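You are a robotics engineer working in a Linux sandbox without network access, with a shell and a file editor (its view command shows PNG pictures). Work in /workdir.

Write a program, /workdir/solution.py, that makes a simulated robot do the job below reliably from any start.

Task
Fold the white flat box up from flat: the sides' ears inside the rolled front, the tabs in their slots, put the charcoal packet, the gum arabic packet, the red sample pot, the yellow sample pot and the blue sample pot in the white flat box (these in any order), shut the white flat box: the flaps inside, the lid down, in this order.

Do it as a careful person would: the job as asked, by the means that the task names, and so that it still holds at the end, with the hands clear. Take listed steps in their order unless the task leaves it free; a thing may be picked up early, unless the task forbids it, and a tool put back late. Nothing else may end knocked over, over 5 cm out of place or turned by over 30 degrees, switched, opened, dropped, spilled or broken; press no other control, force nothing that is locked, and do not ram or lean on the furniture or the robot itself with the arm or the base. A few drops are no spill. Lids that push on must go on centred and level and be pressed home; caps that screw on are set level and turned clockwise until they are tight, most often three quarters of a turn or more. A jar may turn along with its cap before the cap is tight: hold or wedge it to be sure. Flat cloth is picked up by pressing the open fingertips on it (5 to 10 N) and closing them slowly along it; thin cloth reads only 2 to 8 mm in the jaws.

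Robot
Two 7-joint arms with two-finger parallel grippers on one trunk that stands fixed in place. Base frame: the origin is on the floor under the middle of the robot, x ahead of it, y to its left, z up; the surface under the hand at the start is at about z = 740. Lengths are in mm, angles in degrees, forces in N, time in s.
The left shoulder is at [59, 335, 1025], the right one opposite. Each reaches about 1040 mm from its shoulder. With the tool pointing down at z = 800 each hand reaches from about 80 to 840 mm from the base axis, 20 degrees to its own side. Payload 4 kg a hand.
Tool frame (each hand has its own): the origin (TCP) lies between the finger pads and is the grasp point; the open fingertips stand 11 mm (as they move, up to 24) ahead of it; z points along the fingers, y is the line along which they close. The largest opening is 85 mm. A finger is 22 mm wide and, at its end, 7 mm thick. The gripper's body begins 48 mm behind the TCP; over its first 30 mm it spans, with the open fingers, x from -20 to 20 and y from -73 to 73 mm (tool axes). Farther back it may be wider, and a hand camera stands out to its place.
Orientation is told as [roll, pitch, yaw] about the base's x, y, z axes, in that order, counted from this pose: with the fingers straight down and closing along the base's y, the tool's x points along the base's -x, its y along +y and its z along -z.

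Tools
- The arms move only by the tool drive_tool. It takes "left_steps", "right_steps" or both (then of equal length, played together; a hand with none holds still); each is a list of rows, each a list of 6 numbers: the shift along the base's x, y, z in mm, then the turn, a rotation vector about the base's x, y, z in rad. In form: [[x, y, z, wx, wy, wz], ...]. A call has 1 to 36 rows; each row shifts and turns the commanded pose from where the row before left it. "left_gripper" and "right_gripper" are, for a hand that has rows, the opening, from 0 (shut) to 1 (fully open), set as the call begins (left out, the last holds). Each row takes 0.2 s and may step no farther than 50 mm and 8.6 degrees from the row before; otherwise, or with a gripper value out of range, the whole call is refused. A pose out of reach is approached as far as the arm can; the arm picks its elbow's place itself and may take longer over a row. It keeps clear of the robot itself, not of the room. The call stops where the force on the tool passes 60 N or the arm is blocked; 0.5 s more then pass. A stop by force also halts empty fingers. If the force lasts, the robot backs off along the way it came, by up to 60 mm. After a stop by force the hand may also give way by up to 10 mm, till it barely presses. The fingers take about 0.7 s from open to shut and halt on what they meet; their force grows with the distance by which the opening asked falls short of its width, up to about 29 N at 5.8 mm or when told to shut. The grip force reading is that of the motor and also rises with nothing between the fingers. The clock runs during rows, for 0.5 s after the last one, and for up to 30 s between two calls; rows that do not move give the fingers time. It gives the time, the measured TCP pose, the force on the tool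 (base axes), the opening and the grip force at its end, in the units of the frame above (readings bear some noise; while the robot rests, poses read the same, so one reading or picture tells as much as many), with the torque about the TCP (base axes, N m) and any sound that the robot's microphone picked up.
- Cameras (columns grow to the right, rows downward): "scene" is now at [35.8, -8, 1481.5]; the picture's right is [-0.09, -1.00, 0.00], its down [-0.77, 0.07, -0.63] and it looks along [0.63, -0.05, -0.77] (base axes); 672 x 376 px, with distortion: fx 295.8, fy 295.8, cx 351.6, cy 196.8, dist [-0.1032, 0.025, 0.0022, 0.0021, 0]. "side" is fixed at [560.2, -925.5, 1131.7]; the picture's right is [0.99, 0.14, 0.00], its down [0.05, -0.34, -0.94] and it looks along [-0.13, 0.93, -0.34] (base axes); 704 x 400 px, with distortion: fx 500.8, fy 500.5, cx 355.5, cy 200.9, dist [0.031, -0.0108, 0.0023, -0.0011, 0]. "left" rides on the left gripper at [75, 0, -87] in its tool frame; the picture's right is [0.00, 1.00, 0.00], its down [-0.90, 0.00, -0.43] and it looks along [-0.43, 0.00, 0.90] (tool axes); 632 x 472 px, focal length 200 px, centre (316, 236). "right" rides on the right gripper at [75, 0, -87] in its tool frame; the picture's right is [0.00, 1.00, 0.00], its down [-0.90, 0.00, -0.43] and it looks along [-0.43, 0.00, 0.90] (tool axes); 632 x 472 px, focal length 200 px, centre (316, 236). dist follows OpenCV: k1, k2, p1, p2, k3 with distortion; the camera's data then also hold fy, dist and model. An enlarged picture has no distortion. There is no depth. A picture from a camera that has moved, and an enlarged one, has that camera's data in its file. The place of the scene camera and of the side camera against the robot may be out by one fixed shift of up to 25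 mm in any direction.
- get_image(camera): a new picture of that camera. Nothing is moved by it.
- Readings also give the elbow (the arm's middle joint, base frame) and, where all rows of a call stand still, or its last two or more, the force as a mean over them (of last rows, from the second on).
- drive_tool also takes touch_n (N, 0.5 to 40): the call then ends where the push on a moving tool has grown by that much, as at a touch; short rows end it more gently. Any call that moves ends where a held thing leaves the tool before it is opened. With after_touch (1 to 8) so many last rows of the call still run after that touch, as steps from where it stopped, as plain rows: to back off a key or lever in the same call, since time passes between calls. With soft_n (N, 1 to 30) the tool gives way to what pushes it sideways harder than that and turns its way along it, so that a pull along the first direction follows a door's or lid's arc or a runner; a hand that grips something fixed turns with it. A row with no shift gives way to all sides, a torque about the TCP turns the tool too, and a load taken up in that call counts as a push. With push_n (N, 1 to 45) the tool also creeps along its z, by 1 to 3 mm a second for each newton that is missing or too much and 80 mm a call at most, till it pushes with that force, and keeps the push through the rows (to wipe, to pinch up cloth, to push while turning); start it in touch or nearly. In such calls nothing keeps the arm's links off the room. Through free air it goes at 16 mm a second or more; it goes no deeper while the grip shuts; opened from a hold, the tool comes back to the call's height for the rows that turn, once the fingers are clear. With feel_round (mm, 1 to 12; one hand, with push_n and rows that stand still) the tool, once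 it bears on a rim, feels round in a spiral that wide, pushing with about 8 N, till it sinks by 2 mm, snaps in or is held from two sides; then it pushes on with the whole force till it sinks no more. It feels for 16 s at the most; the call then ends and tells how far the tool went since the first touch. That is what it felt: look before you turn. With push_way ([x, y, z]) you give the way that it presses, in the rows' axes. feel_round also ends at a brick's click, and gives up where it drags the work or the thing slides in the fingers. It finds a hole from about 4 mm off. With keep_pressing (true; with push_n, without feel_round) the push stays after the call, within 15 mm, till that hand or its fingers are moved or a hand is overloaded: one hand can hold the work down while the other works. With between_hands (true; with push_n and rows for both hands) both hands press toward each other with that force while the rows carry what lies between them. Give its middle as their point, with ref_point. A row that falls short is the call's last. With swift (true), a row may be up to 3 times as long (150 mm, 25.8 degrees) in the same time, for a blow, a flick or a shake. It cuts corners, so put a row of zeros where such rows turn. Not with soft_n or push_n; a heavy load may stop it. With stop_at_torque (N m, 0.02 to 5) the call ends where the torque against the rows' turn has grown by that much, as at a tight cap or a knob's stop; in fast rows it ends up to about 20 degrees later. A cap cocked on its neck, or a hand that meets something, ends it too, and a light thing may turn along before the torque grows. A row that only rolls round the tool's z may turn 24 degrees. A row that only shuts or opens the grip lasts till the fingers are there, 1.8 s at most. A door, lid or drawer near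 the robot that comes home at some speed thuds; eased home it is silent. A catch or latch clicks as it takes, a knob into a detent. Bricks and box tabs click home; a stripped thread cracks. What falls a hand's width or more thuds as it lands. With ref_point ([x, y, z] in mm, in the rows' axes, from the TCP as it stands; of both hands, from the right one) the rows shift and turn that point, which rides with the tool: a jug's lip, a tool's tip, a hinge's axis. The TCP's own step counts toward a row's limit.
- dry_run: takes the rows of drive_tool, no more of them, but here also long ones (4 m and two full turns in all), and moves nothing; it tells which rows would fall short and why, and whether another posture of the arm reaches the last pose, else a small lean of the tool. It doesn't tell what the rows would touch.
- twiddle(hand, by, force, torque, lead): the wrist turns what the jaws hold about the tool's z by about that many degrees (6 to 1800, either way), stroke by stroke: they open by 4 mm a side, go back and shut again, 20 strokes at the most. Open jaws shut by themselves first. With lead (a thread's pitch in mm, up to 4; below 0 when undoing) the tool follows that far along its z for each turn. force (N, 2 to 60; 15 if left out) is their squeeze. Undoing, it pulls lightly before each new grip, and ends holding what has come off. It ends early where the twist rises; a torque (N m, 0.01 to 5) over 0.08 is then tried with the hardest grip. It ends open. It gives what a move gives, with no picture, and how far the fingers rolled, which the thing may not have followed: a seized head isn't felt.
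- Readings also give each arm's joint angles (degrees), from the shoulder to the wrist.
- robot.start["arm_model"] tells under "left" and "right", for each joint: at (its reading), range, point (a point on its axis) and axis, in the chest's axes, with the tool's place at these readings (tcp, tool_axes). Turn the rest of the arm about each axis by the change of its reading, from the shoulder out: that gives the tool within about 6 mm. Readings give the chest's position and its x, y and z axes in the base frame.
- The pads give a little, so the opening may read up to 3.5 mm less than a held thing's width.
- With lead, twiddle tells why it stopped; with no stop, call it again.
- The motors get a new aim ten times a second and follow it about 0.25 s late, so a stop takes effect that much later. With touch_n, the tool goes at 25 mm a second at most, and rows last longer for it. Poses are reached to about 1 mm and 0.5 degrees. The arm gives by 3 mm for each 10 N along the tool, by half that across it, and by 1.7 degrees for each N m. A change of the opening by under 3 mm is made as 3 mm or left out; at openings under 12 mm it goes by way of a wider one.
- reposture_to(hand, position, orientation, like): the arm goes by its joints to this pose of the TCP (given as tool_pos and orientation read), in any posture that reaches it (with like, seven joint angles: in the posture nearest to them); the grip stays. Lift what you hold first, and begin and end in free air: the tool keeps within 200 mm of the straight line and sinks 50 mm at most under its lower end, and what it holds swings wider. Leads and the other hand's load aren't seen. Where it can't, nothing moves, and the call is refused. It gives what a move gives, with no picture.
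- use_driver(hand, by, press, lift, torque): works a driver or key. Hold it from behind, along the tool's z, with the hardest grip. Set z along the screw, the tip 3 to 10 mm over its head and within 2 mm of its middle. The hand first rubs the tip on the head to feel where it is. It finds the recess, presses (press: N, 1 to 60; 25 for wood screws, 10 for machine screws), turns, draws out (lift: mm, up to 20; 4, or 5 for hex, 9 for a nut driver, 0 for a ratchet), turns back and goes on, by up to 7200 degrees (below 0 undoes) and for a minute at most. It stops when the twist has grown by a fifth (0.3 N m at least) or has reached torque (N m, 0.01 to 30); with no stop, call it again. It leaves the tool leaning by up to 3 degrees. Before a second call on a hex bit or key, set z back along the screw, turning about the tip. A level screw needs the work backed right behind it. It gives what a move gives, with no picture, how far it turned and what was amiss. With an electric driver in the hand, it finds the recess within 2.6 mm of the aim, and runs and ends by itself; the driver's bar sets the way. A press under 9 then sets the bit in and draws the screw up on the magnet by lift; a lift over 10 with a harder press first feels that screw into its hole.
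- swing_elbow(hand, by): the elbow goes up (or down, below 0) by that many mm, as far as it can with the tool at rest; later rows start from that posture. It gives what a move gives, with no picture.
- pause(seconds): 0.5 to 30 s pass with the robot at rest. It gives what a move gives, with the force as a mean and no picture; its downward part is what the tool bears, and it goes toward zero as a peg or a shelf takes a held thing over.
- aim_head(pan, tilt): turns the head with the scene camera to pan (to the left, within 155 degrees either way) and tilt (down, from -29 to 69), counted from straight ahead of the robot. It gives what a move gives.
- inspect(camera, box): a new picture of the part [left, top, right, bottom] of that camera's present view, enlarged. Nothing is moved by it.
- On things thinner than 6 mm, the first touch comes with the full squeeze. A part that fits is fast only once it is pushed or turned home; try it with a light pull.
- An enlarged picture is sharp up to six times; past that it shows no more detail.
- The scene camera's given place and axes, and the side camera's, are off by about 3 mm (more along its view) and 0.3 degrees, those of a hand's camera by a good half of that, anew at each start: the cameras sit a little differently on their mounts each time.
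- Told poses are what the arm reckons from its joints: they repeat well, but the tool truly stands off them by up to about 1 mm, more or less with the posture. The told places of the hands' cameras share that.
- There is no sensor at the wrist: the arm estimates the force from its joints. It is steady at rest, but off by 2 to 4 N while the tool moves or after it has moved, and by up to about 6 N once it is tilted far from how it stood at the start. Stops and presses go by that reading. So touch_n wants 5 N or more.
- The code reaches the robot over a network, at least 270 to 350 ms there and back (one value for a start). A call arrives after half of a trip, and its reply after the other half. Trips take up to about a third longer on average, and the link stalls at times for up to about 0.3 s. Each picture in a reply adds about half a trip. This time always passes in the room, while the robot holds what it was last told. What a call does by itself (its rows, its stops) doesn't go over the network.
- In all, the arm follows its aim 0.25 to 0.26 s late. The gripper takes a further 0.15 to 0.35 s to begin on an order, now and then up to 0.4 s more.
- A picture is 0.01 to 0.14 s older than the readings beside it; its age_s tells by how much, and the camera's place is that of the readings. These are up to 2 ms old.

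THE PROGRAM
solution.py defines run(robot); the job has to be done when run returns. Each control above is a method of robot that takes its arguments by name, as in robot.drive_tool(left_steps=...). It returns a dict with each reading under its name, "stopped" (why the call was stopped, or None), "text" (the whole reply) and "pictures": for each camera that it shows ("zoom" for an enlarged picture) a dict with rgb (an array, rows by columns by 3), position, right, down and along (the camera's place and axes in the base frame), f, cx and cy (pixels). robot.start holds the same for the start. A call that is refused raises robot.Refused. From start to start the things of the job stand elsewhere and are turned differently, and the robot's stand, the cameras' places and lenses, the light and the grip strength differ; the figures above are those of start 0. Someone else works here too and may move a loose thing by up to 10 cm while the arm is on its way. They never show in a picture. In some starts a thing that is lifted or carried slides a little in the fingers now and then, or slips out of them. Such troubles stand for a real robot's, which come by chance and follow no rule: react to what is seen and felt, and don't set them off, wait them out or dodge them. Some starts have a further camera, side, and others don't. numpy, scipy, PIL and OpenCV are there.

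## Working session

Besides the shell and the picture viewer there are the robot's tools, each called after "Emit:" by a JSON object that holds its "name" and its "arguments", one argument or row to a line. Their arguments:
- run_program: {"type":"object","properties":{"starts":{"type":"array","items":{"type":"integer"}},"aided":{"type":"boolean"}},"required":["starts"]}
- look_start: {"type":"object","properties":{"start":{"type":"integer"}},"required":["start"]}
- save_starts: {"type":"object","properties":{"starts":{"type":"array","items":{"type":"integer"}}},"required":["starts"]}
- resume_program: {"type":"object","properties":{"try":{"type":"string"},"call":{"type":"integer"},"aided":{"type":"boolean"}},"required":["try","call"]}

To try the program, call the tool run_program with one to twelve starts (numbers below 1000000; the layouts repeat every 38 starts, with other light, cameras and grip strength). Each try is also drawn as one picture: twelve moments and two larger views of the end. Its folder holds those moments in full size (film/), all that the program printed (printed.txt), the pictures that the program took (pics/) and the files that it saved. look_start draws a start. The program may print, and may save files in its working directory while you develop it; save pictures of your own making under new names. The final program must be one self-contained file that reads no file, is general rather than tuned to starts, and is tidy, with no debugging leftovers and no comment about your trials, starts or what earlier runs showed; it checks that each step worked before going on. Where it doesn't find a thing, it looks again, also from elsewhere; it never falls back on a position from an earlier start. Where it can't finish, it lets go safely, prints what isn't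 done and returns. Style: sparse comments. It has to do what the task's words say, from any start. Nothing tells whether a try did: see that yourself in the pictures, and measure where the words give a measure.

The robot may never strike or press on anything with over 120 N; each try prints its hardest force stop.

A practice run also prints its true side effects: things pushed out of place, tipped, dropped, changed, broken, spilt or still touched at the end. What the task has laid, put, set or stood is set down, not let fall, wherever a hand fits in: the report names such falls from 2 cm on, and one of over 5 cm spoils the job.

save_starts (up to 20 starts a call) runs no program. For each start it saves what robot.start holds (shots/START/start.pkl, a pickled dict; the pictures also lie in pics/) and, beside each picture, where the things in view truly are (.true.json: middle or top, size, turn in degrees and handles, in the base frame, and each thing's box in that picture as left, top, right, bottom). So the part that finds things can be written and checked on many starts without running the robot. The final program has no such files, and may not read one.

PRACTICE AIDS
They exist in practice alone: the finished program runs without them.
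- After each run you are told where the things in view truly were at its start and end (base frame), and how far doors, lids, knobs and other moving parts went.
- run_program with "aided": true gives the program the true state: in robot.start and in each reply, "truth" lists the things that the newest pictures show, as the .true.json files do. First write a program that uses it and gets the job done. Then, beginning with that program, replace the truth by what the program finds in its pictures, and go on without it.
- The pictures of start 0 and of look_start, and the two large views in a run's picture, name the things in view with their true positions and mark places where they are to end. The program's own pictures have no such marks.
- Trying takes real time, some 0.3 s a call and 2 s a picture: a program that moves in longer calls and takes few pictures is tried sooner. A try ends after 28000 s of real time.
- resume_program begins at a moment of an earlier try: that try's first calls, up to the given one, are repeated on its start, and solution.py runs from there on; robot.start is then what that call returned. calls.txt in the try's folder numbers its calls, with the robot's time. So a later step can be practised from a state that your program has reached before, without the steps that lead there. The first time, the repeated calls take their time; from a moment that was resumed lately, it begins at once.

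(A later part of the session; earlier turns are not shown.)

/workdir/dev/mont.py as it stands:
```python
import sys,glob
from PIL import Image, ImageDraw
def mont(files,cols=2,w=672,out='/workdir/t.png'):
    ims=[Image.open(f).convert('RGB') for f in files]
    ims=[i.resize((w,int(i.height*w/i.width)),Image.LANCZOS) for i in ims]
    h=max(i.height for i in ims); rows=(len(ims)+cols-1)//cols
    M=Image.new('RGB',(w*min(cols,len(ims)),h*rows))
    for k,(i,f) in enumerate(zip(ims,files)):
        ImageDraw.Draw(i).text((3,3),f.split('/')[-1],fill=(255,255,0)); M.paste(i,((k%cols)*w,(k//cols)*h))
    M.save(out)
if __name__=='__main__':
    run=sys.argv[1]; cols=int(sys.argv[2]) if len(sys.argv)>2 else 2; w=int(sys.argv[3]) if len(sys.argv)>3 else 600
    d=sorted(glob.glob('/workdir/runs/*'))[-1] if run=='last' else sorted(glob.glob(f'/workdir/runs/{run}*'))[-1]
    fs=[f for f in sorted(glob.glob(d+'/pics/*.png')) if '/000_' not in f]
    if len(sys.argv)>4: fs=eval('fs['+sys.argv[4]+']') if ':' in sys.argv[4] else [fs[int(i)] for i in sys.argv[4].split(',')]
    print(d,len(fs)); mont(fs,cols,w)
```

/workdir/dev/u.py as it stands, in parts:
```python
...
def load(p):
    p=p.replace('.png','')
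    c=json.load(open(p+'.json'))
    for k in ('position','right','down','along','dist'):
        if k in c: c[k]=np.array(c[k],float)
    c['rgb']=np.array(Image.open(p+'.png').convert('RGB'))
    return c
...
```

Emit:
{"name": "run_program", "arguments": {
  "starts": [2],
  "aided": true
}}

```text
start 2: the program ran to its end; ended at 77 s after 36 calls; force stops 1, the hardest at 69 N; side effects: set box is still touched; picture: runs/014_start2/film.png
truly, at the start (base frame, mm): white flat box middle [531.0, -18.0, 741.0], turned 177.0 degrees; charcoal packet middle [529.0, -405.0, 757.0], turned -85.0 degrees; white flat box inside top [530.0, -19.0, 743.0], turned 177.0 degrees; gum arabic packet middle [424.0, -414.0, 758.0], turned -85.0 degrees; sample pot middle [581.0, 272.0, 763.0], turned -117.0 degrees; sample pot middle [509.0, 308.0, 763.0], turned -117.0 degrees; sample pot middle [438.0, 344.0, 763.0], turned -117.0 degrees; white flat box inner wall middle [538.0, 142.0, 741.0], turned to -0.0 degrees (shut 90.0, open 0.0); white flat box wall top middle [536.0, 113.0, 741.0], turned to -0.0 degrees (shut 90.0, open 0.0); jar board middle [509.0, 308.0, 744.0], turned -117.0 degrees; white flat box front wall middle [535.0, 84.0, 741.0], turned to -0.0 degrees (shut 90.0, open 0.0); white flat box right front ear middle [421.0, 90.0, 741.0], turned to -0.0 degrees (shut 90.0, open 0.0); white flat box right back ear middle [412.0, -114.0, 741.0], turned to 0.0 degrees (shut 90.0, open 0.0); white flat box right lid wing middle [418.0, -215.0, 741.0], turned to 0.0 degrees (shut 90.0, open 0.0); white flat box back wall middle [526.0, -120.0, 741.0], turned to -0.0 degrees (shut 90.0, open 0.0); white flat box left front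 ear middle [649.0, 80.0, 741.0], turned to -0.0 degrees (shut 90.0, open 0.0)
truly, at the end (base frame, mm): white flat box middle [528.0, -19.0, 741.0], turned 176.0 degrees; charcoal packet middle [529.0, -405.0, 757.0], turned -85.0 degrees; white flat box inside top [528.0, -21.0, 743.0], turned 176.0 degrees; gum arabic packet middle [424.0, -414.0, 758.0], turned -85.0 degrees; sample pot middle [581.0, 272.0, 763.0], turned -117.0 degrees; sample pot middle [509.0, 308.0, 763.0], turned -117.0 degrees; sample pot middle [438.0, 344.0, 763.0], turned -117.0 degrees; white flat box front wall middle [536.0, 83.0, 742.0], turned to 0.1 degrees (shut 90.0, open 0.0); white flat box wall top middle [538.0, 112.0, 742.0], turned to -0.0 degrees (shut 90.0, open 0.0); white flat box inner wall middle [541.0, 140.0, 742.0], turned to -0.0 degrees (shut 90.0, open 0.0); white flat box right side middle [436.0, -12.0, 767.0], turned to 82.4 degrees (shut 90.0, open 0.0); white flat box right front ear middle [426.0, 86.0, 764.0], turned to -37.5 degrees (shut 90.0, open 0.0); white flat box left front ear middle [650.0, 75.0, 743.0], turned to 0.0 degrees (shut 90.0, open 0.0); white flat box left side middle [643.0, -28.0, 743.0], turned to 4.5 degrees (shut 90.0, open 0.0); white flat box back wall middle [521.0, -121.0, 742.0], turned to 0.0 degrees (shut 90.0, open 0.0); white flat box lid middle [513.0, -218.0, 742.0], turned to -0.0 degrees (shut 90.0, open 0.0)
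truly, parts that move: white flat box inner wall turns from 90 (shut) to 0 (open) degrees: -0 at the start, -0 to -0 on the way, -0 at the end; white flat box wall top turns from 90 (shut) to 0 (open) degrees: -0 at the start, -0 to -0 on the way, -0 at the end; white flat box front wall turns from 90 (shut) to 0 (open) degrees: -0 at the start, -0 to 0.1 on the way, 0.1 at the end; white flat box right front ear turns from 90 (shut) to 0 (open) degrees: -0 at the start, -76.3 to 0.1 on the way, -37.5 at the end; white flat box right back ear turns from 90 (shut) to 0 (open) degrees: 0 at the start, -76.3 to 0 on the way, -33 at the end; white flat box right lid wing turns from 90 (shut) to 0 (open) degrees: 0 at the start, 0 to 0 on the way, 0 at the end; white flat box back wall turns from 90 (shut) to 0 (open) degrees: -0 at the start, -0 to 0.1 on the way, 0 at the end; white flat box left front ear turns from 90 (shut) to 0 (open) degrees: -0 at the start, -0 to -0 on the way, 0 at the end
eleased box [534.0, -18.0, 741.0] 178.0 0 {'right front ear': -37.1, 'right back ear': -37.0, 'right side': 86.4}
edge t 37.8 r: p[627.6, -53.8, 755.3] e[0.0, 0.0, 0.0] F[11.5, -2.3, -1.0] w85.5
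lift t 41.0 r: p[596.3, -49.8, 795.3] e[0.0, 0.0, 0.0] F[1.9, 0.0, -0.1] w85.2
lifted 64 box [531.0, -18.0, 741.0] 177.0 0 {'right front ear': -37.0, 'right side': 86.3, 'left side': 4.4}
rest 30 box [531.0, -18.0, 741.0] 177.0 0 {'right front ear': -37.0, 'right side': 86.3, 'left side': 4.4}
fold t 46.5 r: p[545.8, -48.4, 765.8] e[-0.4, 0.0, -0.2] F[1.1, -0.3, -0.1] w85.2
fold box [531.0, -18.0, 741.0] 177.0 0 {'right front ear': -37.0, 'right side': 86.3, 'left side': 4.4}
press t 48.2 r: p[544.1, -48.4, 758.9] e[-0.6, -0.0, -0.4] F[0.0, -0.2, -0.2] w85.2
press box [531.0, -18.0, 741.0] 177.0 0 {'right front ear': -37.0, 'right side': 86.3, 'left side': 4.4}
press t 49.4 r: p[545.5, -48.0, 757.6] e[0.8, 0.4, 2.3] F[-0.5, -0.5, 3.3] w85.5
press box [531.0, -18.0, 741.0] 177.0 0 {'right front ear': -37.0, 'right side': 86.3, 'left side': 4.4}
released box [531.0, -18.0, 741.0] 177.0 0 {'right front ear': -37.0, 'right side': 86.3, 'left side': 4.4}
 box [531.0, -18.0, 741.0] 177.0 0 {'right front ear': -37.0, 'right side': 86.3, 'left side': 4.4}
ear t 60.3 r: p[589.1, -67.1, 770.8] e[-1.6, -0.0, -1.0] F[0.0, -0.6, -1.6] w0.0
ear box [531.0, -18.0, 741.0] 177.0 0 {'right front ear': -37.0, 'right side': 86.3, 'left side': 4.5}
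ear t 61.9 r: p[603.2, -63.3, 771.0] e[-0.6, 0.1, -0.8] F[0.4, 0.3, -0.9] w0.0
ear pressed box [531.0, -18.0, 741.0] 177.0 0 {'right front ear': -37.0, 'right side': 86.3, 'left side': 4.5}
released box [531.0, -18.0, 741.0] 177.0 0 {'right front ear': -37.0, 'right side': 86.3, 'left side': 4.5}
   stopped: stopped in row 9 (right hand): the force on the tool passed its limit at 69 N (the reading
ear t 70.5 r: p[467.0, -60.2, 770.6] e[0.5, 0.4, -1.2] F[1.6, 0.2, -1.1] w0.0
ear box [532.0, -18.0, 742.0] 177.0 0 {'right front ear': -37.5, 'right back ear': -39.6, 'right side': 82.4, 'left side': 4.5}
ear t 72.2 r: p[455.4, -55.8, 771.9] e[1.6, -0.3, 0.1] F[3.3, -1.0, 2.1] w0.0
ear pressed box [528.0, -19.0, 742.0] 176.0 0 {'right front ear': -37.5, 'right back ear': -33.0, 'right side': 81.5, 'left side': 4.5}
released box [528.0, -19.0, 741.0] 176.0 0 {'right front ear': -37.5, 'right back ear': -33.0, 'right side': 82.4, 'left side': 4.5}
end box [528.0, -19.0, 741.0] 176.0 0 {'right front ear': -37.5, 'right side': 82.4, 'left side': 4.5}
```

```bash
cd /workdir; head -28 $(ls -d runs/* | tail -1)/printed.txt | cut -c1-160;  python3 dev/mont.py last 3 450
```

```text
hold t 11.8 l: p[532.7, 43.4, 768.3] e[0.0, 0.0, 0.0] F[-2.6, 0.7, 36.0] w0.0
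edge t 17.6 r: p[433.7, -42.2, 754.6] e[0.0, 0.0, 0.0] F[-12.0, -0.7, 5.4] w85.5
lift t 20.8 r: p[457.5, -43.8, 795.6] e[0.0, 0.0, 0.0] F[-0.3, -0.1, -1.1] w85.2
lifted 56 box [534.0, -18.0, 741.0] 178.0 0 {'right side': 15.5}
rest 26 box [534.0, -18.0, 741.0] 178.0 0 {'right side': 15.5}
fold t 26.1 r: p[512.8, -45.7, 775.6] e[-3.4, 1.6, 9.6] F[-7.9, -0.8, 17.7] w85.5
fold box [534.0, -18.0, 741.0] 178.0 0 {'right front ear': -14.4, 'right back ear': -14.4, 'right side': 142.8}
press t 27.5 r: p[513.8, -45.8, 769.7] e[-3.9, 1.5, 10.4] F[-10.0, -0.5, 18.5] w86.1
press box [534.0, -18.0, 741.0] 178.0 0 {'right front ear': -45.1, 'right back ear': -45.0, 'right side': 152.1}
press t 28.8 r: p[514.0, -45.8, 764.5] e[-3.7, 1.5, 9.2] F[-8.8, -0.6, 18.0] w86.7
press box [534.0, -18.0, 741.0] 178.0 0 {'right front ear': -76.3, 'right back ear': -76.3, 'right side': 160.5}
released box [534.0, -18.0, 741.0] 178.0 0 {'right front ear': -37.1, 'right back ear': -37.0, 'right side': 86.4}
edge t 37.8 r: p[627.6, -53.8, 755.3] e[0.0, 0.0, 0.0] F[11.5, -2.3, -1.0] w85.5
lift t 41.0 r: p[596.3, -49.8, 795.3] e[0.0, 0.0, 0.0] F[1.9, 0.0, -0.1] w85.2
lifted 64 box [531.0, -18.0, 741.0] 177.0 0 {'right front ear': -37.0, 'right side': 86.3, 'left side': 4.4}
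rest 30 box [531.0, -18.0, 741.0] 177.0 0 {'right front ear': -37.0, 'right side': 86.3, 'left side': 4.4}
fold t 46.5 r: p[545.8, -48.4, 765.8] e[-0.4, 0.0, -0.2] F[1.1, -0.3, -0.1] w85.2
fold box [531.0, -18.0, 741.0] 177.0 0 {'right front ear': -37.0, 'right side': 86.3, 'left side': 4.4}
press t 48.2 r: p[544.1, -48.4, 758.9] e[-0.6, -0.0, -0.4] F[0.0, -0.2, -0.2] w85.2
press box [531.0, -18.0, 741.0] 177.0 0 {'right front ear': -37.0, 'right side': 86.3, 'left side': 4.4}
press t 49.4 r: p[545.5, -48.0, 757.6] e[0.8, 0.4, 2.3] F[-0.5, -0.5, 3.3] w85.5
press box [531.0, -18.0, 741.0] 177.0 0 {'right front ear': -37.0, 'right side': 86.3, 'left side': 4.4}
released box [531.0, -18.0, 741.0] 177.0 0 {'right front ear': -37.0, 'right side': 86.3, 'left side': 4.4}
 box [531.0, -18.0, 741.0] 177.0 0 {'right front ear': -37.0, 'right side': 86.3, 'left side': 4.4}
ear t 60.3 r: p[589.1, -67.1, 770.8] e[-1.6, -0.0, -1.0] F[0.0, -0.6, -1.6] w0.0
ear box [531.0, -18.0, 741.0] 177.0 0 {'right front ear': -37.0, 'right side': 86.3, 'left side': 4.5}
ear t 61.9 r: p[603.2, -63.3, 771.0] e[-0.6, 0.1, -0.8] F[0.4, 0.3, -0.9] w0.0
ear pressed box [531.0, -18.0, 741.0] 177.0 0 {'right front ear': -37.0, 'right side': 86.3, 'left side': 4.5}
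/workdir/runs/014_start2 3
```

View /workdir/t.png

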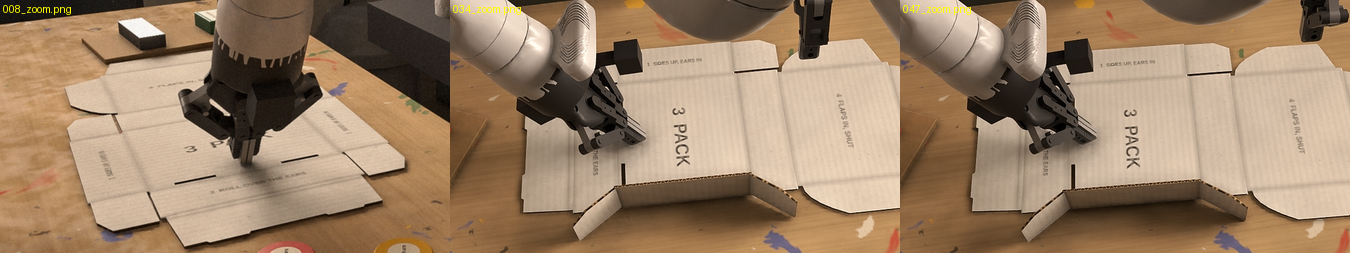

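```bash
cd /workdir && ls && ls dev runs && cat dev/lib.py && cat dev/e11.py && nproc && free -g
```

```text
dev
geo.py
m0.png
m1.png
pics
runs
shots
solution.py
start0
t.png
dev:
e1.py
e10.py
e11.py
e2.py
e3.py
e4.py
e5.py
e6.py
e7.py
e8.py
e9.py
lib.py
mk.sh
mont.py
u.py

runs:
003_start0
004_start0
005_start0
006_start0
007_start0
008_start0
009_start0
010_start2
011_start2
012_start2
013_start2
014_start2
import numpy as np, json
from scipy.spatial.transform import Rotation as Rot
R0=np.diag([-1.,1,-1])
def rpy(o): return Rot.from_euler('xyz',o,degrees=True).as_matrix()@R0
def to_rpy(R): return Rot.from_matrix(R@R0.T).as_euler('xyz',degrees=True)
def rx(a): return Rot.from_euler('x',a,degrees=True).as_matrix()
def ry(a): return Rot.from_euler('y',a,degrees=True).as_matrix()
def rz(a): return Rot.from_euler('z',a,degrees=True).as_matrix()
def V(*a): return np.array(a,float)
def f1(v): return np.round(np.array(v,float),1).tolist()
class Bot:
    def __init__(s,robot):
        s.r=robot; s.last=robot.start; s.pose={}; s.T={}; s.n=0
        if 'left_tool_pos' not in s.last: s.last=robot.pause(seconds=0.5)
        s.take(s.last); s.sync('left'); s.sync('right')
    def take(s,r):
        if 'left_tool_pos' in r: s.last=r
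        for t in r.get('truth') or []:
            s.T[t['name'].replace('white flat box ','')]=t
        s.fresh=[t['name'].replace('white flat box ','') for t in r.get('truth') or []]
        return r
    def meas(s,h): return np.array(s.last[h+'_tool_pos'],float),rpy(s.last[h+'_orientation'])
    def sync(s,h): s.pose[h]=s.meas(h)
    def rows(s,h,way,step,turn):
        p,R=s.pose[h]; out=[]
        for q,Q in way:
            w=Rot.from_matrix(Q@R.T).as_rotvec()
            out.append((q-p,w,max(1,int(np.ceil(max(np.linalg.norm(q-p)/step,np.degrees(np.linalg.norm(w))/turn)-1e-6)))))
            p,R=q,Q
        return out
    def go(s,left=None,right=None,step=30,turn=8,lg=None,rg=None,wait=0,**kw):
        ways={h:(w if isinstance(w,list) else [w]) for h,w in (('left',left),('right',right)) if w is not None}
        segs={h:s.rows(h,w,step,turn) for h,w in ways.items()}
        rows={h:[] for h in ways}
        for i in range(max(len(g) for g in segs.values())):
            n=max(g[i][2] for g in segs.values() if i<len(g))
            for h,g in segs.items():
                rows[h]+=[(np.r_[g[i][0],g[i][1]]/n).tolist() if i<len(g) else [0.]*6]*n
        for h in rows: rows[h]+=[[0.]*6]*wait
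        N=len(next(iter(rows.values())))
        for a in range(0,N,36):
            k=dict(kw)
            for h in rows: k[h+'_steps']=rows[h][a:a+36]
            if lg is not None: k['left_gripper']=lg
            if rg is not None: k['right_gripper']=rg
            r=s.take(s.r.drive_tool(**k))
            for l in r['text'].split('\n'):
                if 'reach' in l or 'clear' in l or 'sound' in l or 'hear' in l or 'click' in l: print('   !',l[:230])
            if r['stopped']:
                print('   stopped:',r['stopped'][:90]); break
        for h in ways:
            s.pose[h]=ways[h][-1]
            if r['stopped'] or 'push_n' in kw or 'soft_n' in kw or np.linalg.norm(s.meas(h)[0]-s.pose[h][0])>12: s.sync(h)
        return r
    def box(s):
        b=s.T['white flat box']; return V(b['centre'][0],b['centre'][1],740),b['yaw']-180
    def say(s,tag,hs=('left','right')):
        L=s.last
        print(tag,'t',L['clock'],*[f"{h[0]}: p{L[h+'_tool_pos']} e{f1(s.meas(h)[0]-s.pose[h][0])} F{L[h+'_contact_force']} w{L[h+'_grip_width']}" for h in hs])
    def angles(s,tag='',look=None):
        if look: s.take(s.r.get_image(camera=look))
        b=s.T['white flat box']
        print(tag,'box',b['centre'],b['yaw'],b['tilt'],{k:t['now'] for k,t in s.T.items() if 'now' in t and k in s.fresh and abs(t['now'])>0.4})
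def tip(p,R,ahead=23.8,off=(0,0)):
    return np.array(p,float)-R@V(off[0],off[1],ahead),R
sind=lambda a:np.sin(np.radians(a))
cosd=lambda a:np.cos(np.radians(a))
class Frame:
    def __init__(s,o,yaw): s.o=np.array(o,float); s.yaw=yaw; s.B=rz(yaw)
    def p(s,x,y,z): return s.o+s.B@V(x,y,z)
    def at(s,x,y,z,M=np.eye(3),off=(0,0),ahead=23.8): return tip(s.p(x,y,z),s.B@M@R0,ahead,off)
def zoom(b,cam,P,half):
    c=b.cams[cam]; d=np.array(P)-c['position']; z=d@c['along']
    u=c['cx']+c['f']*(d@c['right'])/z; v=c['cy']+c['f']*(d@c['down'])/z; h=c['f']*half/z
    H,Wd=c['shape']
    return b.take(b.r.inspect(camera=cam,box=[int(max(0,u-h)),int(max(0,v-h*H/Wd)),int(min(Wd,u+h)),int(min(H,v+h*H/Wd))]))
CAMS={'scene':dict(position=V(23.7, -14.0, 1469.4),right=V(-0.1724, -0.985, 0.0),down=V(-0.8428, 0.1476, -0.5175),along=V(0.5098, -0.0892, -0.8557),f=322.5,cx=351.6,cy=196.8,shape=(376, 672)),'side':dict(position=V(751.0, 773.8, 1096.9),right=V(-0.8633, 0.5047, 0.0),down=V(0.1455, 0.249, -0.9575),along=V(-0.4832, -0.8266, -0.2884),f=530.2,cx=355.5,cy=200.9,shape=(400, 704))}
Bot.cams=CAMS

UP=V(0,0,1)
def spin(b,h,deg):
    p,R=b.pose[h]; n=int(np.ceil(abs(deg)/22)); ax=-R[:,2]
    w=ax*np.radians(deg)/n
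    b.take(b.r.drive_tool(**{h+'_steps':[[0,0,0,*w]]*n}))
    b.pose[h]=(p,Rot.from_rotvec(w*n).as_matrix()@R)
def hold(b,h,F,x,y,M,n=36,shift=(0,0)):
    z=3+10*abs((M@V(1,0,0))[2])
    b.go(**{h:[F.at(x,y,80,M),F.at(x,y,z+4,M)],h[0]+'g':0}); b.sync(h)
    out=(F.p(x,y,0)-V(59,335 if h=='left' else -335,740)); out/=np.linalg.norm(out)
    p,R=F.at(x+shift[0],y+shift[1],z-n*.42,M)
    b.go(**{h:(p-out*n*.17,R)},step=6)
    b.go(**{h:b.pose[h]},wait=3,push_n=n,push_way=[0,0,-1],keep_pressing=True); b.say('hold',[h])
def unhold(b,h,up=90):
    p,R=b.pose[h]; b.go(**{h:[(p+UP*25,R),(p+UP*(up+15),R)]}); b.sync(h)
def lean(n,deg): return Rot.from_rotvec(np.cross(UP,n)*np.radians(deg)).as_matrix()
def lift(b,h,F,H,n,L,yaw,force=11,top=.78):
    H=V(*H,0); n=V(*n,0); M=lean(n,5.5)@rz(yaw)
    side=np.sign((M@R0)[:,1]@n)
    at=lambda r,z:F.at(*(H+n*r+UP*z),M,off=(0,side*42.6),ahead=10.3)
    b.go(**{h:[at(L+9,75),at(L+8,8)],h[0]+'g':1}); b.sync(h)
    way=(-F.B@n).tolist()
    b.go(**{h:at(L+5,-1.5)},step=5)
    b.go(**{h:at(L-5,-1.5)},step=3.5,wait=2,push_n=force,push_way=way); b.say('edge',[h])
    p,R=b.pose[h]; p0=p
    hs=[0,3,6,9,12,16,20,25,30,35,40,45,50,55,60]; hs=[k for k in hs if k<L*top]+[L*top]
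    b.go(**{h:[(p+F.B@(-n*(L-np.sqrt(L*L-k*k))+UP*(k+2)),R) for k in hs]},push_n=force,push_way=way); b.say('lift',[h])
    d=F.B.T@(b.meas(h)[0]-p0); a=np.degrees(np.arctan2(d[2],L+d@n))
    b.angles('lifted %.0f'%a)
    p,R=b.pose[h]
    b.go(**{h:(p+F.B@(n*(-d@n+16)+UP*4),R)},step=15); b.sync(h)
    return at,0.56*(a-10.4)
def fold_over(b,h,F,H,n,L,yaw):
    at,rest=lift(b,h,F,H,n,L,yaw)
    b.angles('rest %.0f'%rest)
    c=min(L*sind(rest)-3,L*.33); r=L-c
    way=[at(L+6,L*sind(rest)-c)]+[at(L*cosd(a)+1.4*sind(a)-1.5,1.4+L*sind(a)-c) for a in np.linspace(rest,90,6)]
    way+=[at(r*cosd(a)+1.4*sind(a)-1.5,1.4+r*sind(a)-1.4*cosd(a)) for a in (105,120,135,150,165)]
    b.go(**{h:way},step=14); b.say('fold',[h]); b.angles('fold')
    for z in (5,1):
        b.go(**{h:at(-r-1.5,z)},step=6,wait=1); b.say('press',[h]); b.angles('press')
    b.go(**{h:[at(r*cosd(a)+2,3+r*sind(a)) for a in (150,120,90)]+[at(14,r+5),at(14,L+25)]},step=20); b.angles('released')
def ear(b,h,F,sx,sy,M,z=8):
    A=(M@R0)[:2,:2]*V(11.5,15)
    def at(a,gap=0,z=z):
        d=V(-sx*sind(a),sy*cosd(a)); n=V(sx*cosd(a),sy*sind(a))
        q=V(sx*89,sy*73.2)+np.interp(a,[0,90,180],[48,40,32])*d+(np.abs(n@A).sum()+1.4+gap)*n
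        return F.at(*q,z,M)
    b.go(**{h:[at(0,10,75),at(0,10)],h[0]+'g':0})
    b.go(**{h:[at(a) for a in range(0,166,15)]},step=20); b.say('ear',[h]); b.angles('ear')
    b.go(**{h:at(178,-4)},step=6,wait=1); b.say('ear',[h]); b.angles('ear pressed')
    b.go(**{h:[at(a,2) for a in (160,135,110,85)]+[at(85,5,75)]},step=25); b.angles('released')
def run(robot):
    b=Bot(robot)
    F=Frame(*b.box())
    HL=rx(-30)@rz(90)
    b.go(left=F.at(0,48,120,HL),right=F.at(-110,-100,120,rz(-90)),lg=0,rg=1)
    spin(b,'right',-180)
    hold(b,'left',F,0,48,HL)
    zoom(b,'side',F.p(0,0,30),220)
    fold_over(b,'right',F,(-89,-30),(-1,0),51.3,90)
    F=Frame(*b.box())
    fold_over(b,'right',F,(89,-30),(1,0),51.3,90)
    F=Frame(*b.box())
    b.go(right=F.at(60,-150,100,rz(90)))
    zoom(b,'scene',F.p(0,0,30),260); b.angles()
    ear(b,'right',F,1,-1,rz(90))
    ear(b,'right',F,-1,-1,rz(90))
    b.go(right=F.at(0,-200,150,rz(90)))
    zoom(b,'scene',F.p(0,0,30),260); b.angles('end')
2
               total        used        free      shared  buff/cache   available
Mem:               3           0           3           0           0           3
Swap:              0           0           0
```

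View /workdir/start0/pics/000_scene.png

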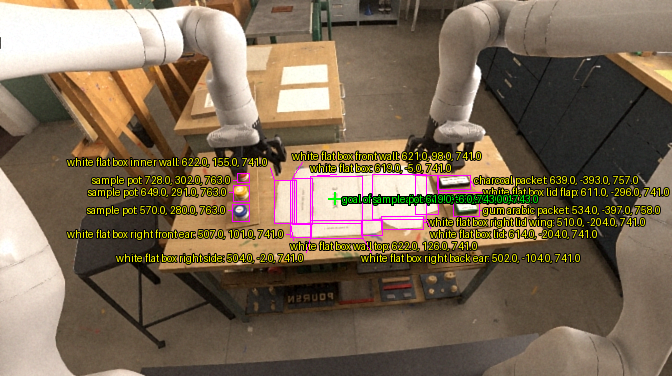

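```bash
cd /workdir && cat dev/e10.py && cut -c1-260 runs/013_start2/printed.txt | head -70; echo ------; cut -c1-300 runs/014_start2/printed.txt | head -60; ls runs/014_start2 runs/014_start2/*
```

```text
import time
def run(robot):
    t0=time.time()
    b=Bot(robot)
    F=Frame(*b.box())
    HL=rx(-30)@rz(90)
    b.go(left=F.at(0,45,80,HL),right=F.at(-110,-15,80,rz(-90)),lg=0,rg=1)
    b.go(left=F.at(0,45,12,HL),right=F.at(-110,-15,25,rz(-90)))
    b.go(left=F.at(-7,45,-8,HL),step=5)
    b.go(left=b.pose['left'],wait=4,push_n=36,push_way=[0,0,-1],keep_pressing=True); b.say('hold')
    L=51.3
    zoom(b,'side',F.p(0,0,30),220)
    b.T.setdefault('left side',{'now':0})
    for sx,lean,n,name in ((-1,6,10,'right side'),(1,6,14,'left side')):
        F=Frame(*b.box())
        M=ry(sx*lean)@rz(-90)
        at=lambda r,z:F.at(sx*(89+r),-15,z,M,off=(0,sx*42.6),ahead=10.3)
        b.go(right=[at(62,90),at(60,10)]); b.say('over',['right']); b.sync('right')
        b.go(right=at(56,-1.5),step=5); b.say('down',['right'])
        way=(-sx*F.B[:,0]).tolist()
        b.go(right=at(L-5,-1.5),step=3,wait=3,push_n=n,push_way=way); b.say('edge',['right']); z1=b.last['right_tool_pos'][2]
        h=0
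        for dz in (11,4,5,6,8,8):
            p,R=b.pose['right']
            dx=np.sqrt(L*L-max(0,h-3)**2)-np.sqrt(L*L-(h+dz-3)**2); h+=dz
            b.go(right=(p+F.B@V(-sx*dx,0,dz),R),step=2,push_n=n,push_way=way)
            a=b.T[name]['now']; dz=b.last['right_tool_pos'][2]-z1
            print('==',name,'cmd',h,'finger rose %.1f edge %.1f a %.1f'%(dz,51*sind(a),a),b.last['right_contact_force'],b.last['right_tool_pos'],b.T['white flat box']['centre'])
            if dz-51*sind(a)>4: break
        zoom(b,'side',F.p(sx*120,0,30),100)
        b.go(right=[at(55,60),at(55,90)]); b.angles('released'); b.say('free',['right']); b.sync('right')
        if sx<0:
            b.go(right=F.at(0,-60,100,rz(-90)))
    print(time.time()-t0)
hold t 8.3 l: p[532.0, 39.0, 768.3] e[0.0, 0.0, 0.0] F[-2.8, 2.8, 36.7] w0.0 r: p[420.0, -27.9, 789.1] e[-0.4, -0.7, 0.3] F[0.4, -0.3, 0.1] w85.2
over t 10.7 r: p[421.9, -27.1, 764.7] e[-0.8, 0.2, 0.0] F[1.4, 0.4, -0.6] w85.2
down t 12.1 r: p[427.0, -28.2, 755.6] e[0.4, -0.6, 2.4] F[-0.2, -1.5, 4.3] w85.2
edge t 14.4 r: p[432.6, -27.7, 754.9] e[0.0, 0.0, 0.0] F[-10.1, 0.0, 6.3] w85.5
== right side cmd 11 finger rose 7.1 edge 6.5 a 7.3 [-9.5, -0.2, -2.0] [434.3, -29.0, 762.0] [532.0, -18.0, 741.0]
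== right side cmd 15 finger rose 10.3 edge 10.0 a 11.3 [-9.3, -1.4, -1.9] [435.5, -29.2, 765.2] [532.0, -19.0, 741.0]
== right side cmd 20 finger rose 15.6 edge 15.0 a 17.1 [-9.0, -0.3, -1.6] [436.8, -29.4, 770.5] [533.0, -19.0, 741.0]
== right side cmd 26 finger rose 22.4 edge 22.0 a 25.6 [-9.5, -1.1, -2.5] [439.7, -29.5, 777.3] [533.0, -19.0, 741.0]
== right side cmd 34 finger rose 30.6 edge 30.3 a 36.5 [-9.6, -2.6, 0.7] [444.9, -29.9, 785.5] [533.0, -19.0, 741.0]
== right side cmd 42 finger rose 39.6 edge 39.1 a 50.0 [-7.9, -2.1, 1.3] [453.5, -30.2, 794.5] [533.0, -19.0, 741.0]
released box [533.0, -19.0, 741.0] 178.0 0 {'right side': 21.7}
free t 28.0 r: p[432.8, -27.1, 844.5] e[5.2, 0.5, -0.2] F[0.6, 0.9, -1.2] w85.2
over t 32.2 r: p[640.4, -38.2, 765.0] e[0.3, -0.5, 0.3] F[0.8, 0.2, -2.5] w85.2
down t 33.8 r: p[637.5, -37.5, 756.0] e[1.4, 0.1, 2.8] F[2.0, -0.8, 2.4] w85.2
edge t 36.0 r: p[627.6, -39.6, 755.7] e[0.0, 0.0, 0.0] F[14.3, -0.4, -2.2] w85.5
== left side cmd 11 finger rose 10.0 edge 10.2 a 11.5 [13.3, -1.4, -1.8] [626.2, -39.8, 765.7] [530.0, -19.0, 741.0]
== left side cmd 15 finger rose 13.6 edge 13.8 a 15.7 [13.7, -0.7, -2.3] [625.3, -39.9, 769.3] [530.0, -19.0, 741.0]
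== left side cmd 20 finger rose 18.8 edge 19.1 a 22.0 [12.8, -1.2, -0.9] [623.2, -40.1, 774.5] [530.0, -19.0, 741.0]
== left side cmd 26 finger rose 25.8 edge 26.5 a 31.3 [11.1, -1.6, -0.4] [619.0, -39.8, 781.5] [530.0, -19.0, 741.0]
== left side cmd 34 finger rose 35.2 edge 35.9 a 44.7 [9.6, -2.7, 3.1] [611.9, -39.6, 790.9] [530.0, -19.0, 741.0]
== left side cmd 42 finger rose 45.0 edge 45.6 a 63.5 [8.2, -2.2, 6.3] [598.3, -38.7, 800.7] [530.0, -19.0, 741.0]
released box [530.0, -19.0, 741.0] 177.0 0 {'right side': 21.7, 'left side': 30.0}
free t 48.8 r: p[628.0, -34.7, 839.2] e[-7.1, 2.9, -5.5] F[0.3, -0.8, -0.8] w85.2
110.6204125881195
------
hold t 11.8 l: p[532.7, 43.4, 768.3] e[0.0, 0.0, 0.0] F[-2.6, 0.7, 36.0] w0.0
edge t 17.6 r: p[433.7, -42.2, 754.6] e[0.0, 0.0, 0.0] F[-12.0, -0.7, 5.4] w85.5
lift t 20.8 r: p[457.5, -43.8, 795.6] e[0.0, 0.0, 0.0] F[-0.3, -0.1, -1.1] w85.2
lifted 56 box [534.0, -18.0, 741.0] 178.0 0 {'right side': 15.5}
rest 26 box [534.0, -18.0, 741.0] 178.0 0 {'right side': 15.5}
fold t 26.1 r: p[512.8, -45.7, 775.6] e[-3.4, 1.6, 9.6] F[-7.9, -0.8, 17.7] w85.5
fold box [534.0, -18.0, 741.0] 178.0 0 {'right front ear': -14.4, 'right back ear': -14.4, 'right side': 142.8}
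press t 27.5 r: p[513.8, -45.8, 769.7] e[-3.9, 1.5, 10.4] F[-10.0, -0.5, 18.5] w86.1
press box [534.0, -18.0, 741.0] 178.0 0 {'right front ear': -45.1, 'right back ear': -45.0, 'right side': 152.1}
press t 28.8 r: p[514.0, -45.8, 764.5] e[-3.7, 1.5, 9.2] F[-8.8, -0.6, 18.0] w86.7
press box [534.0, -18.0, 741.0] 178.0 0 {'right front ear': -76.3, 'right back ear': -76.3, 'right side': 160.5}
released box [534.0, -18.0, 741.0] 178.0 0 {'right front ear': -37.1, 'right back ear': -37.0, 'right side': 86.4}
edge t 37.8 r: p[627.6, -53.8, 755.3] e[0.0, 0.0, 0.0] F[11.5, -2.3, -1.0] w85.5
lift t 41.0 r: p[596.3, -49.8, 795.3] e[0.0, 0.0, 0.0] F[1.9, 0.0, -0.1] w85.2
lifted 64 box [531.0, -18.0, 741.0] 177.0 0 {'right front ear': -37.0, 'right side': 86.3, 'left side': 4.4}
rest 30 box [531.0, -18.0, 741.0] 177.0 0 {'right front ear': -37.0, 'right side': 86.3, 'left side': 4.4}
fold t 46.5 r: p[545.8, -48.4, 765.8] e[-0.4, 0.0, -0.2] F[1.1, -0.3, -0.1] w85.2
fold box [531.0, -18.0, 741.0] 177.0 0 {'right front ear': -37.0, 'right side': 86.3, 'left side': 4.4}
press t 48.2 r: p[544.1, -48.4, 758.9] e[-0.6, -0.0, -0.4] F[0.0, -0.2, -0.2] w85.2
press box [531.0, -18.0, 741.0] 177.0 0 {'right front ear': -37.0, 'right side': 86.3, 'left side': 4.4}
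press t 49.4 r: p[545.5, -48.0, 757.6] e[0.8, 0.4, 2.3] F[-0.5, -0.5, 3.3] w85.5
press box [531.0, -18.0, 741.0] 177.0 0 {'right front ear': -37.0, 'right side': 86.3, 'left side': 4.4}
released box [531.0, -18.0, 741.0] 177.0 0 {'right front ear': -37.0, 'right side': 86.3, 'left side': 4.4}
 box [531.0, -18.0, 741.0] 177.0 0 {'right front ear': -37.0, 'right side': 86.3, 'left side': 4.4}
ear t 60.3 r: p[589.1, -67.1, 770.8] e[-1.6, -0.0, -1.0] F[0.0, -0.6, -1.6] w0.0
ear box [531.0, -18.0, 741.0] 177.0 0 {'right front ear': -37.0, 'right side': 86.3, 'left side': 4.5}
ear t 61.9 r: p[603.2, -63.3, 771.0] e[-0.6, 0.1, -0.8] F[0.4, 0.3, -0.9] w0.0
ear pressed box [531.0, -18.0, 741.0] 177.0 0 {'right front ear': -37.0, 'right side': 86.3, 'left side': 4.5}
released box [531.0, -18.0, 741.0] 177.0 0 {'right front ear': -37.0, 'right side': 86.3, 'left side': 4.5}
   stopped: stopped in row 9 (right hand): the force on the tool passed its limit at 69 N (the reading
ear t 70.5 r: p[467.0, -60.2, 770.6] e[0.5, 0.4, -1.2] F[1.6, 0.2, -1.1] w0.0
ear box [532.0, -18.0, 742.0] 177.0 0 {'right front ear': -37.5, 'right back ear': -39.6, 'right side': 82.4, 'left side': 4.5}
ear t 72.2 r: p[455.4, -55.8, 771.9] e[1.6, -0.3, 0.1] F[3.3, -1.0, 2.1] w0.0
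ear pressed box [528.0, -19.0, 742.0] 176.0 0 {'right front ear': -37.5, 'right back ear': -33.0, 'right side': 81.5, 'left side': 4.5}
released box [528.0, -19.0, 741.0] 176.0 0 {'right front ear': -37.5, 'right back ear': -33.0, 'right side': 82.4, 'left side': 4.5}
end box [528.0, -19.0, 741.0] 176.0 0 {'right front ear': -37.5, 'right side': 82.4, 'left side': 4.5}
runs/014_start2/calls.txt
runs/014_start2/film.png
runs/014_start2/printed.txt
runs/014_start2/solution.py

runs/014_start2:
calls.txt
film
film.png
pics
printed.txt
solution.py

runs/014_start2/film:
00_0s.png
01_7s.png
02_12s.png
03_18s.png
04_26s.png
05_32s.png
06_46s.png
07_52s.png
08_60s.png
09_67s.png
10_72s.png
11_77s.png

runs/014_start2/pics:
000_left.json
000_left.png
000_right.json
000_right.png
000_scene.json
000_scene.png
000_side.json
000_side.png
008_zoom.json
008_zoom.png
034_zoom.json
034_zoom.png
047_zoom.json
047_zoom.png
```

```bash
cd /workdir && cat dev/u.py && cat geo.py | head -40 && python3 - <<'E'
import json,glob,numpy as np
for s in range(38):
    T={}
    for f in glob.glob(f'shots/{s}/pics/*.true.json'):
        d=json.load(open(f))
        for t in (d if isinstance(d,list) else d.get('things',d)):
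            T[t['name']]=t
    b=T['white flat box']; 
    g=lambda n:(T[n]['centre'][:2],T[n].get('yaw')) if n in T else None
    print(s,b['centre'][:2],(b['yaw']%360)-180,g('jar board'),g('goods board'),len(glob.glob(f'shots/{s}/pics/*side.png')))
E
```

```text
import json,numpy as np,cv2
from PIL import Image
def load(p):
    p=p.replace('.png','')
    c=json.load(open(p+'.json'))
    for k in ('position','right','down','along','dist'):
        if k in c: c[k]=np.array(c[k],float)
    c['rgb']=np.array(Image.open(p+'.png').convert('RGB'))
    return c
def project(c,P):
    d=np.asarray(P,float)-c['position']
    z=d@c['along']; x=d@c['right']/z; y=d@c['down']/z
    if c.get('dist') is not None:
        k1,k2,p1,p2,k3=c['dist'][:5]; r=x*x+y*y; g=1+k1*r+k2*r*r+k3*r**3
        x,y=x*g+2*p1*x*y+p2*(r+2*x*x), y*g+p1*(r+2*y*y)+2*p2*x*y
    return np.stack([c['cx']+c['f']*x,c['cy']+c.get('fy',c['f'])*y],-1)
def rect(c,o,yaw,z,xr,yr,s):
    X,Y=np.meshgrid(np.arange(xr[1],xr[0],-1/s),np.arange(yr[1],yr[0],-1/s),indexing='ij')
    a=np.radians(yaw)
    P=np.stack([o[0]+X*np.cos(a)-Y*np.sin(a),o[1]+X*np.sin(a)+Y*np.cos(a),np.full_like(X,z)],-1)
    uv=(project(c,P)-0.5).astype(np.float32)
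    return cv2.remap(c['rgb'],uv[...,0],uv[...,1],cv2.INTER_CUBIC)
import json,numpy as np,collections
A=collections.defaultdict(lambda:collections.defaultdict(list))
boards={}
for s in range(38):
    T={}
    for c in ['scene','left','right','side']:
        try: d=json.load(open(f'shots/{s}/pics/000_{c}.true.json'))
        except: continue
        for t in d['things']: T[t['name']]=t
    b=T['white flat box']
    far=[t for k,t in T.items() if k.endswith('lid flap') or k.endswith(' lid')]
    yaw=np.radians(b['yaw']-180)
    if far:
        t=far[-1]; v=np.array(b['centre'][:2])-np.array(t['centre'][:2]); yaw=np.arctan2(v[1],v[0])-np.pi/2
    R=np.array([[np.cos(yaw),np.sin(yaw),0],[-np.sin(yaw),np.cos(yaw),0],[0,0,1]])
    for k,t in T.items():
        if 'board' in k: boards[k]=t['size']
        if 'box' not in k: continue
        for f in ('centre','pivot','top'):
            if f in t: A[k][f].append(R@(np.array(t[f])-b['centre']))
        if 'handles' in t: A[k]['handle'].append(R@(np.array(t['handles'][0])-b['centre']))
        if 'now' in t: A[k]['now'].append([t['now']])
for k in A:
    print(k,len(A[k]['centre']),{f:np.round(np.mean(v,0),1).tolist() for f,v in A[k].items() if v})
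print(boards)
0 [619.0, -5.0] -1.0 None None 1
1 [621.0, 90.0] -12.0 ([631.0, 417.0], -72.0) ([609.0, -307.0], -82.0) 1
2 [531.0, -18.0] -3.0 ([509.0, 308.0], -117.0) None 1
3 [593.0, 87.0] 26.0 None ([565.0, -311.0], -89.0) 1
4 [617.0, 33.0] -2.0 ([616.0, 361.0], -85.0) None 1
5 [583.0, -3.0] -5.0 None None 1
6 [597.0, -2.0] 4.0 ([621.0, 302.0], -97.0) None 1
7 [601.0, 23.0] 6.0 None None 1
8 [644.0, 93.0] 9.0 None ([615.0, -312.0], -97.0) 1
9 [634.0, 139.0] -6.0 ([598.0, 440.0], -94.0) None 1
10 [491.0, -9.0] -25.0 ([521.0, 333.0], -56.0) None 1
11 [543.0, 93.0] -5.0 None None 1
12 [547.0, -9.0] -5.0 ([535.0, 288.0], -106.0) None 1
13 [623.0, -9.0] -1.0 ([593.0, 344.0], -150.0) None 1
14 [636.0, 26.0] -14.0 ([593.0, 390.0], -26.0) None 1
15 [550.0, -16.0] 1.0 ([554.0, 295.0], -90.0) None 1
16 [644.0, 84.0] 0.0 None None 1
17 [595.0, 141.0] 8.0 None ([589.0, -244.0], -90.0) 1
18 [546.0, 148.0] -16.0 ([604.0, 493.0], -30.0) None 1
19 [646.0, 153.0] -26.0 None None 1
20 [600.0, 70.0] 27.0 ([557.0, 391.0], -95.0) None 1
21 [522.0, 98.0] 1.0 ([541.0, 393.0], -93.0) None 1
22 [533.0, 33.0] -30.0 ([529.0, 344.0], -82.0) None 1
23 [610.0, 30.0] 21.0 ([568.0, 395.0], -144.0) None 1
24 [591.0, 29.0] 6.0 ([613.0, 346.0], -92.0) ([575.0, -357.0], -82.0) 1
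25 [558.0, -58.0] -26.0 ([563.0, 289.0], -133.0) None 1
26 [659.0, 89.0] 11.0 None ([634.0, -297.0], -96.0) 1
27 [650.0, 121.0] 4.0 ([602.0, 438.0], -90.0) ([678.0, -326.0], -107.0) 1
28 [657.0, 121.0] -13.0 ([678.0, 467.0], -82.0) None 1
29 [602.0, -37.0] 29.0 ([639.0, 286.0], -82.0) None 1
30 [666.0, 120.0] -4.0 ([634.0, 465.0], -72.0) None 1
31 [594.0, 141.0] 18.0 None ([612.0, -250.0], -87.0) 1
32 [626.0, -20.0] 19.0 ([601.0, 312.0], -73.0) None 1
33 [613.0, -9.0] -8.0 ([633.0, 309.0], -87.0) None 1
34 [634.0, 31.0] -25.0 ([648.0, 360.0], -87.0) ([566.0, -347.0], -99.0) 1
35 [619.0, -34.0] 33.0 None None 1
36 [551.0, 45.0] -4.0 ([565.0, 340.0], -93.0) None 1
37 [499.0, 102.0] -5.0 ([514.0, 409.0], -94.0) None 1
```

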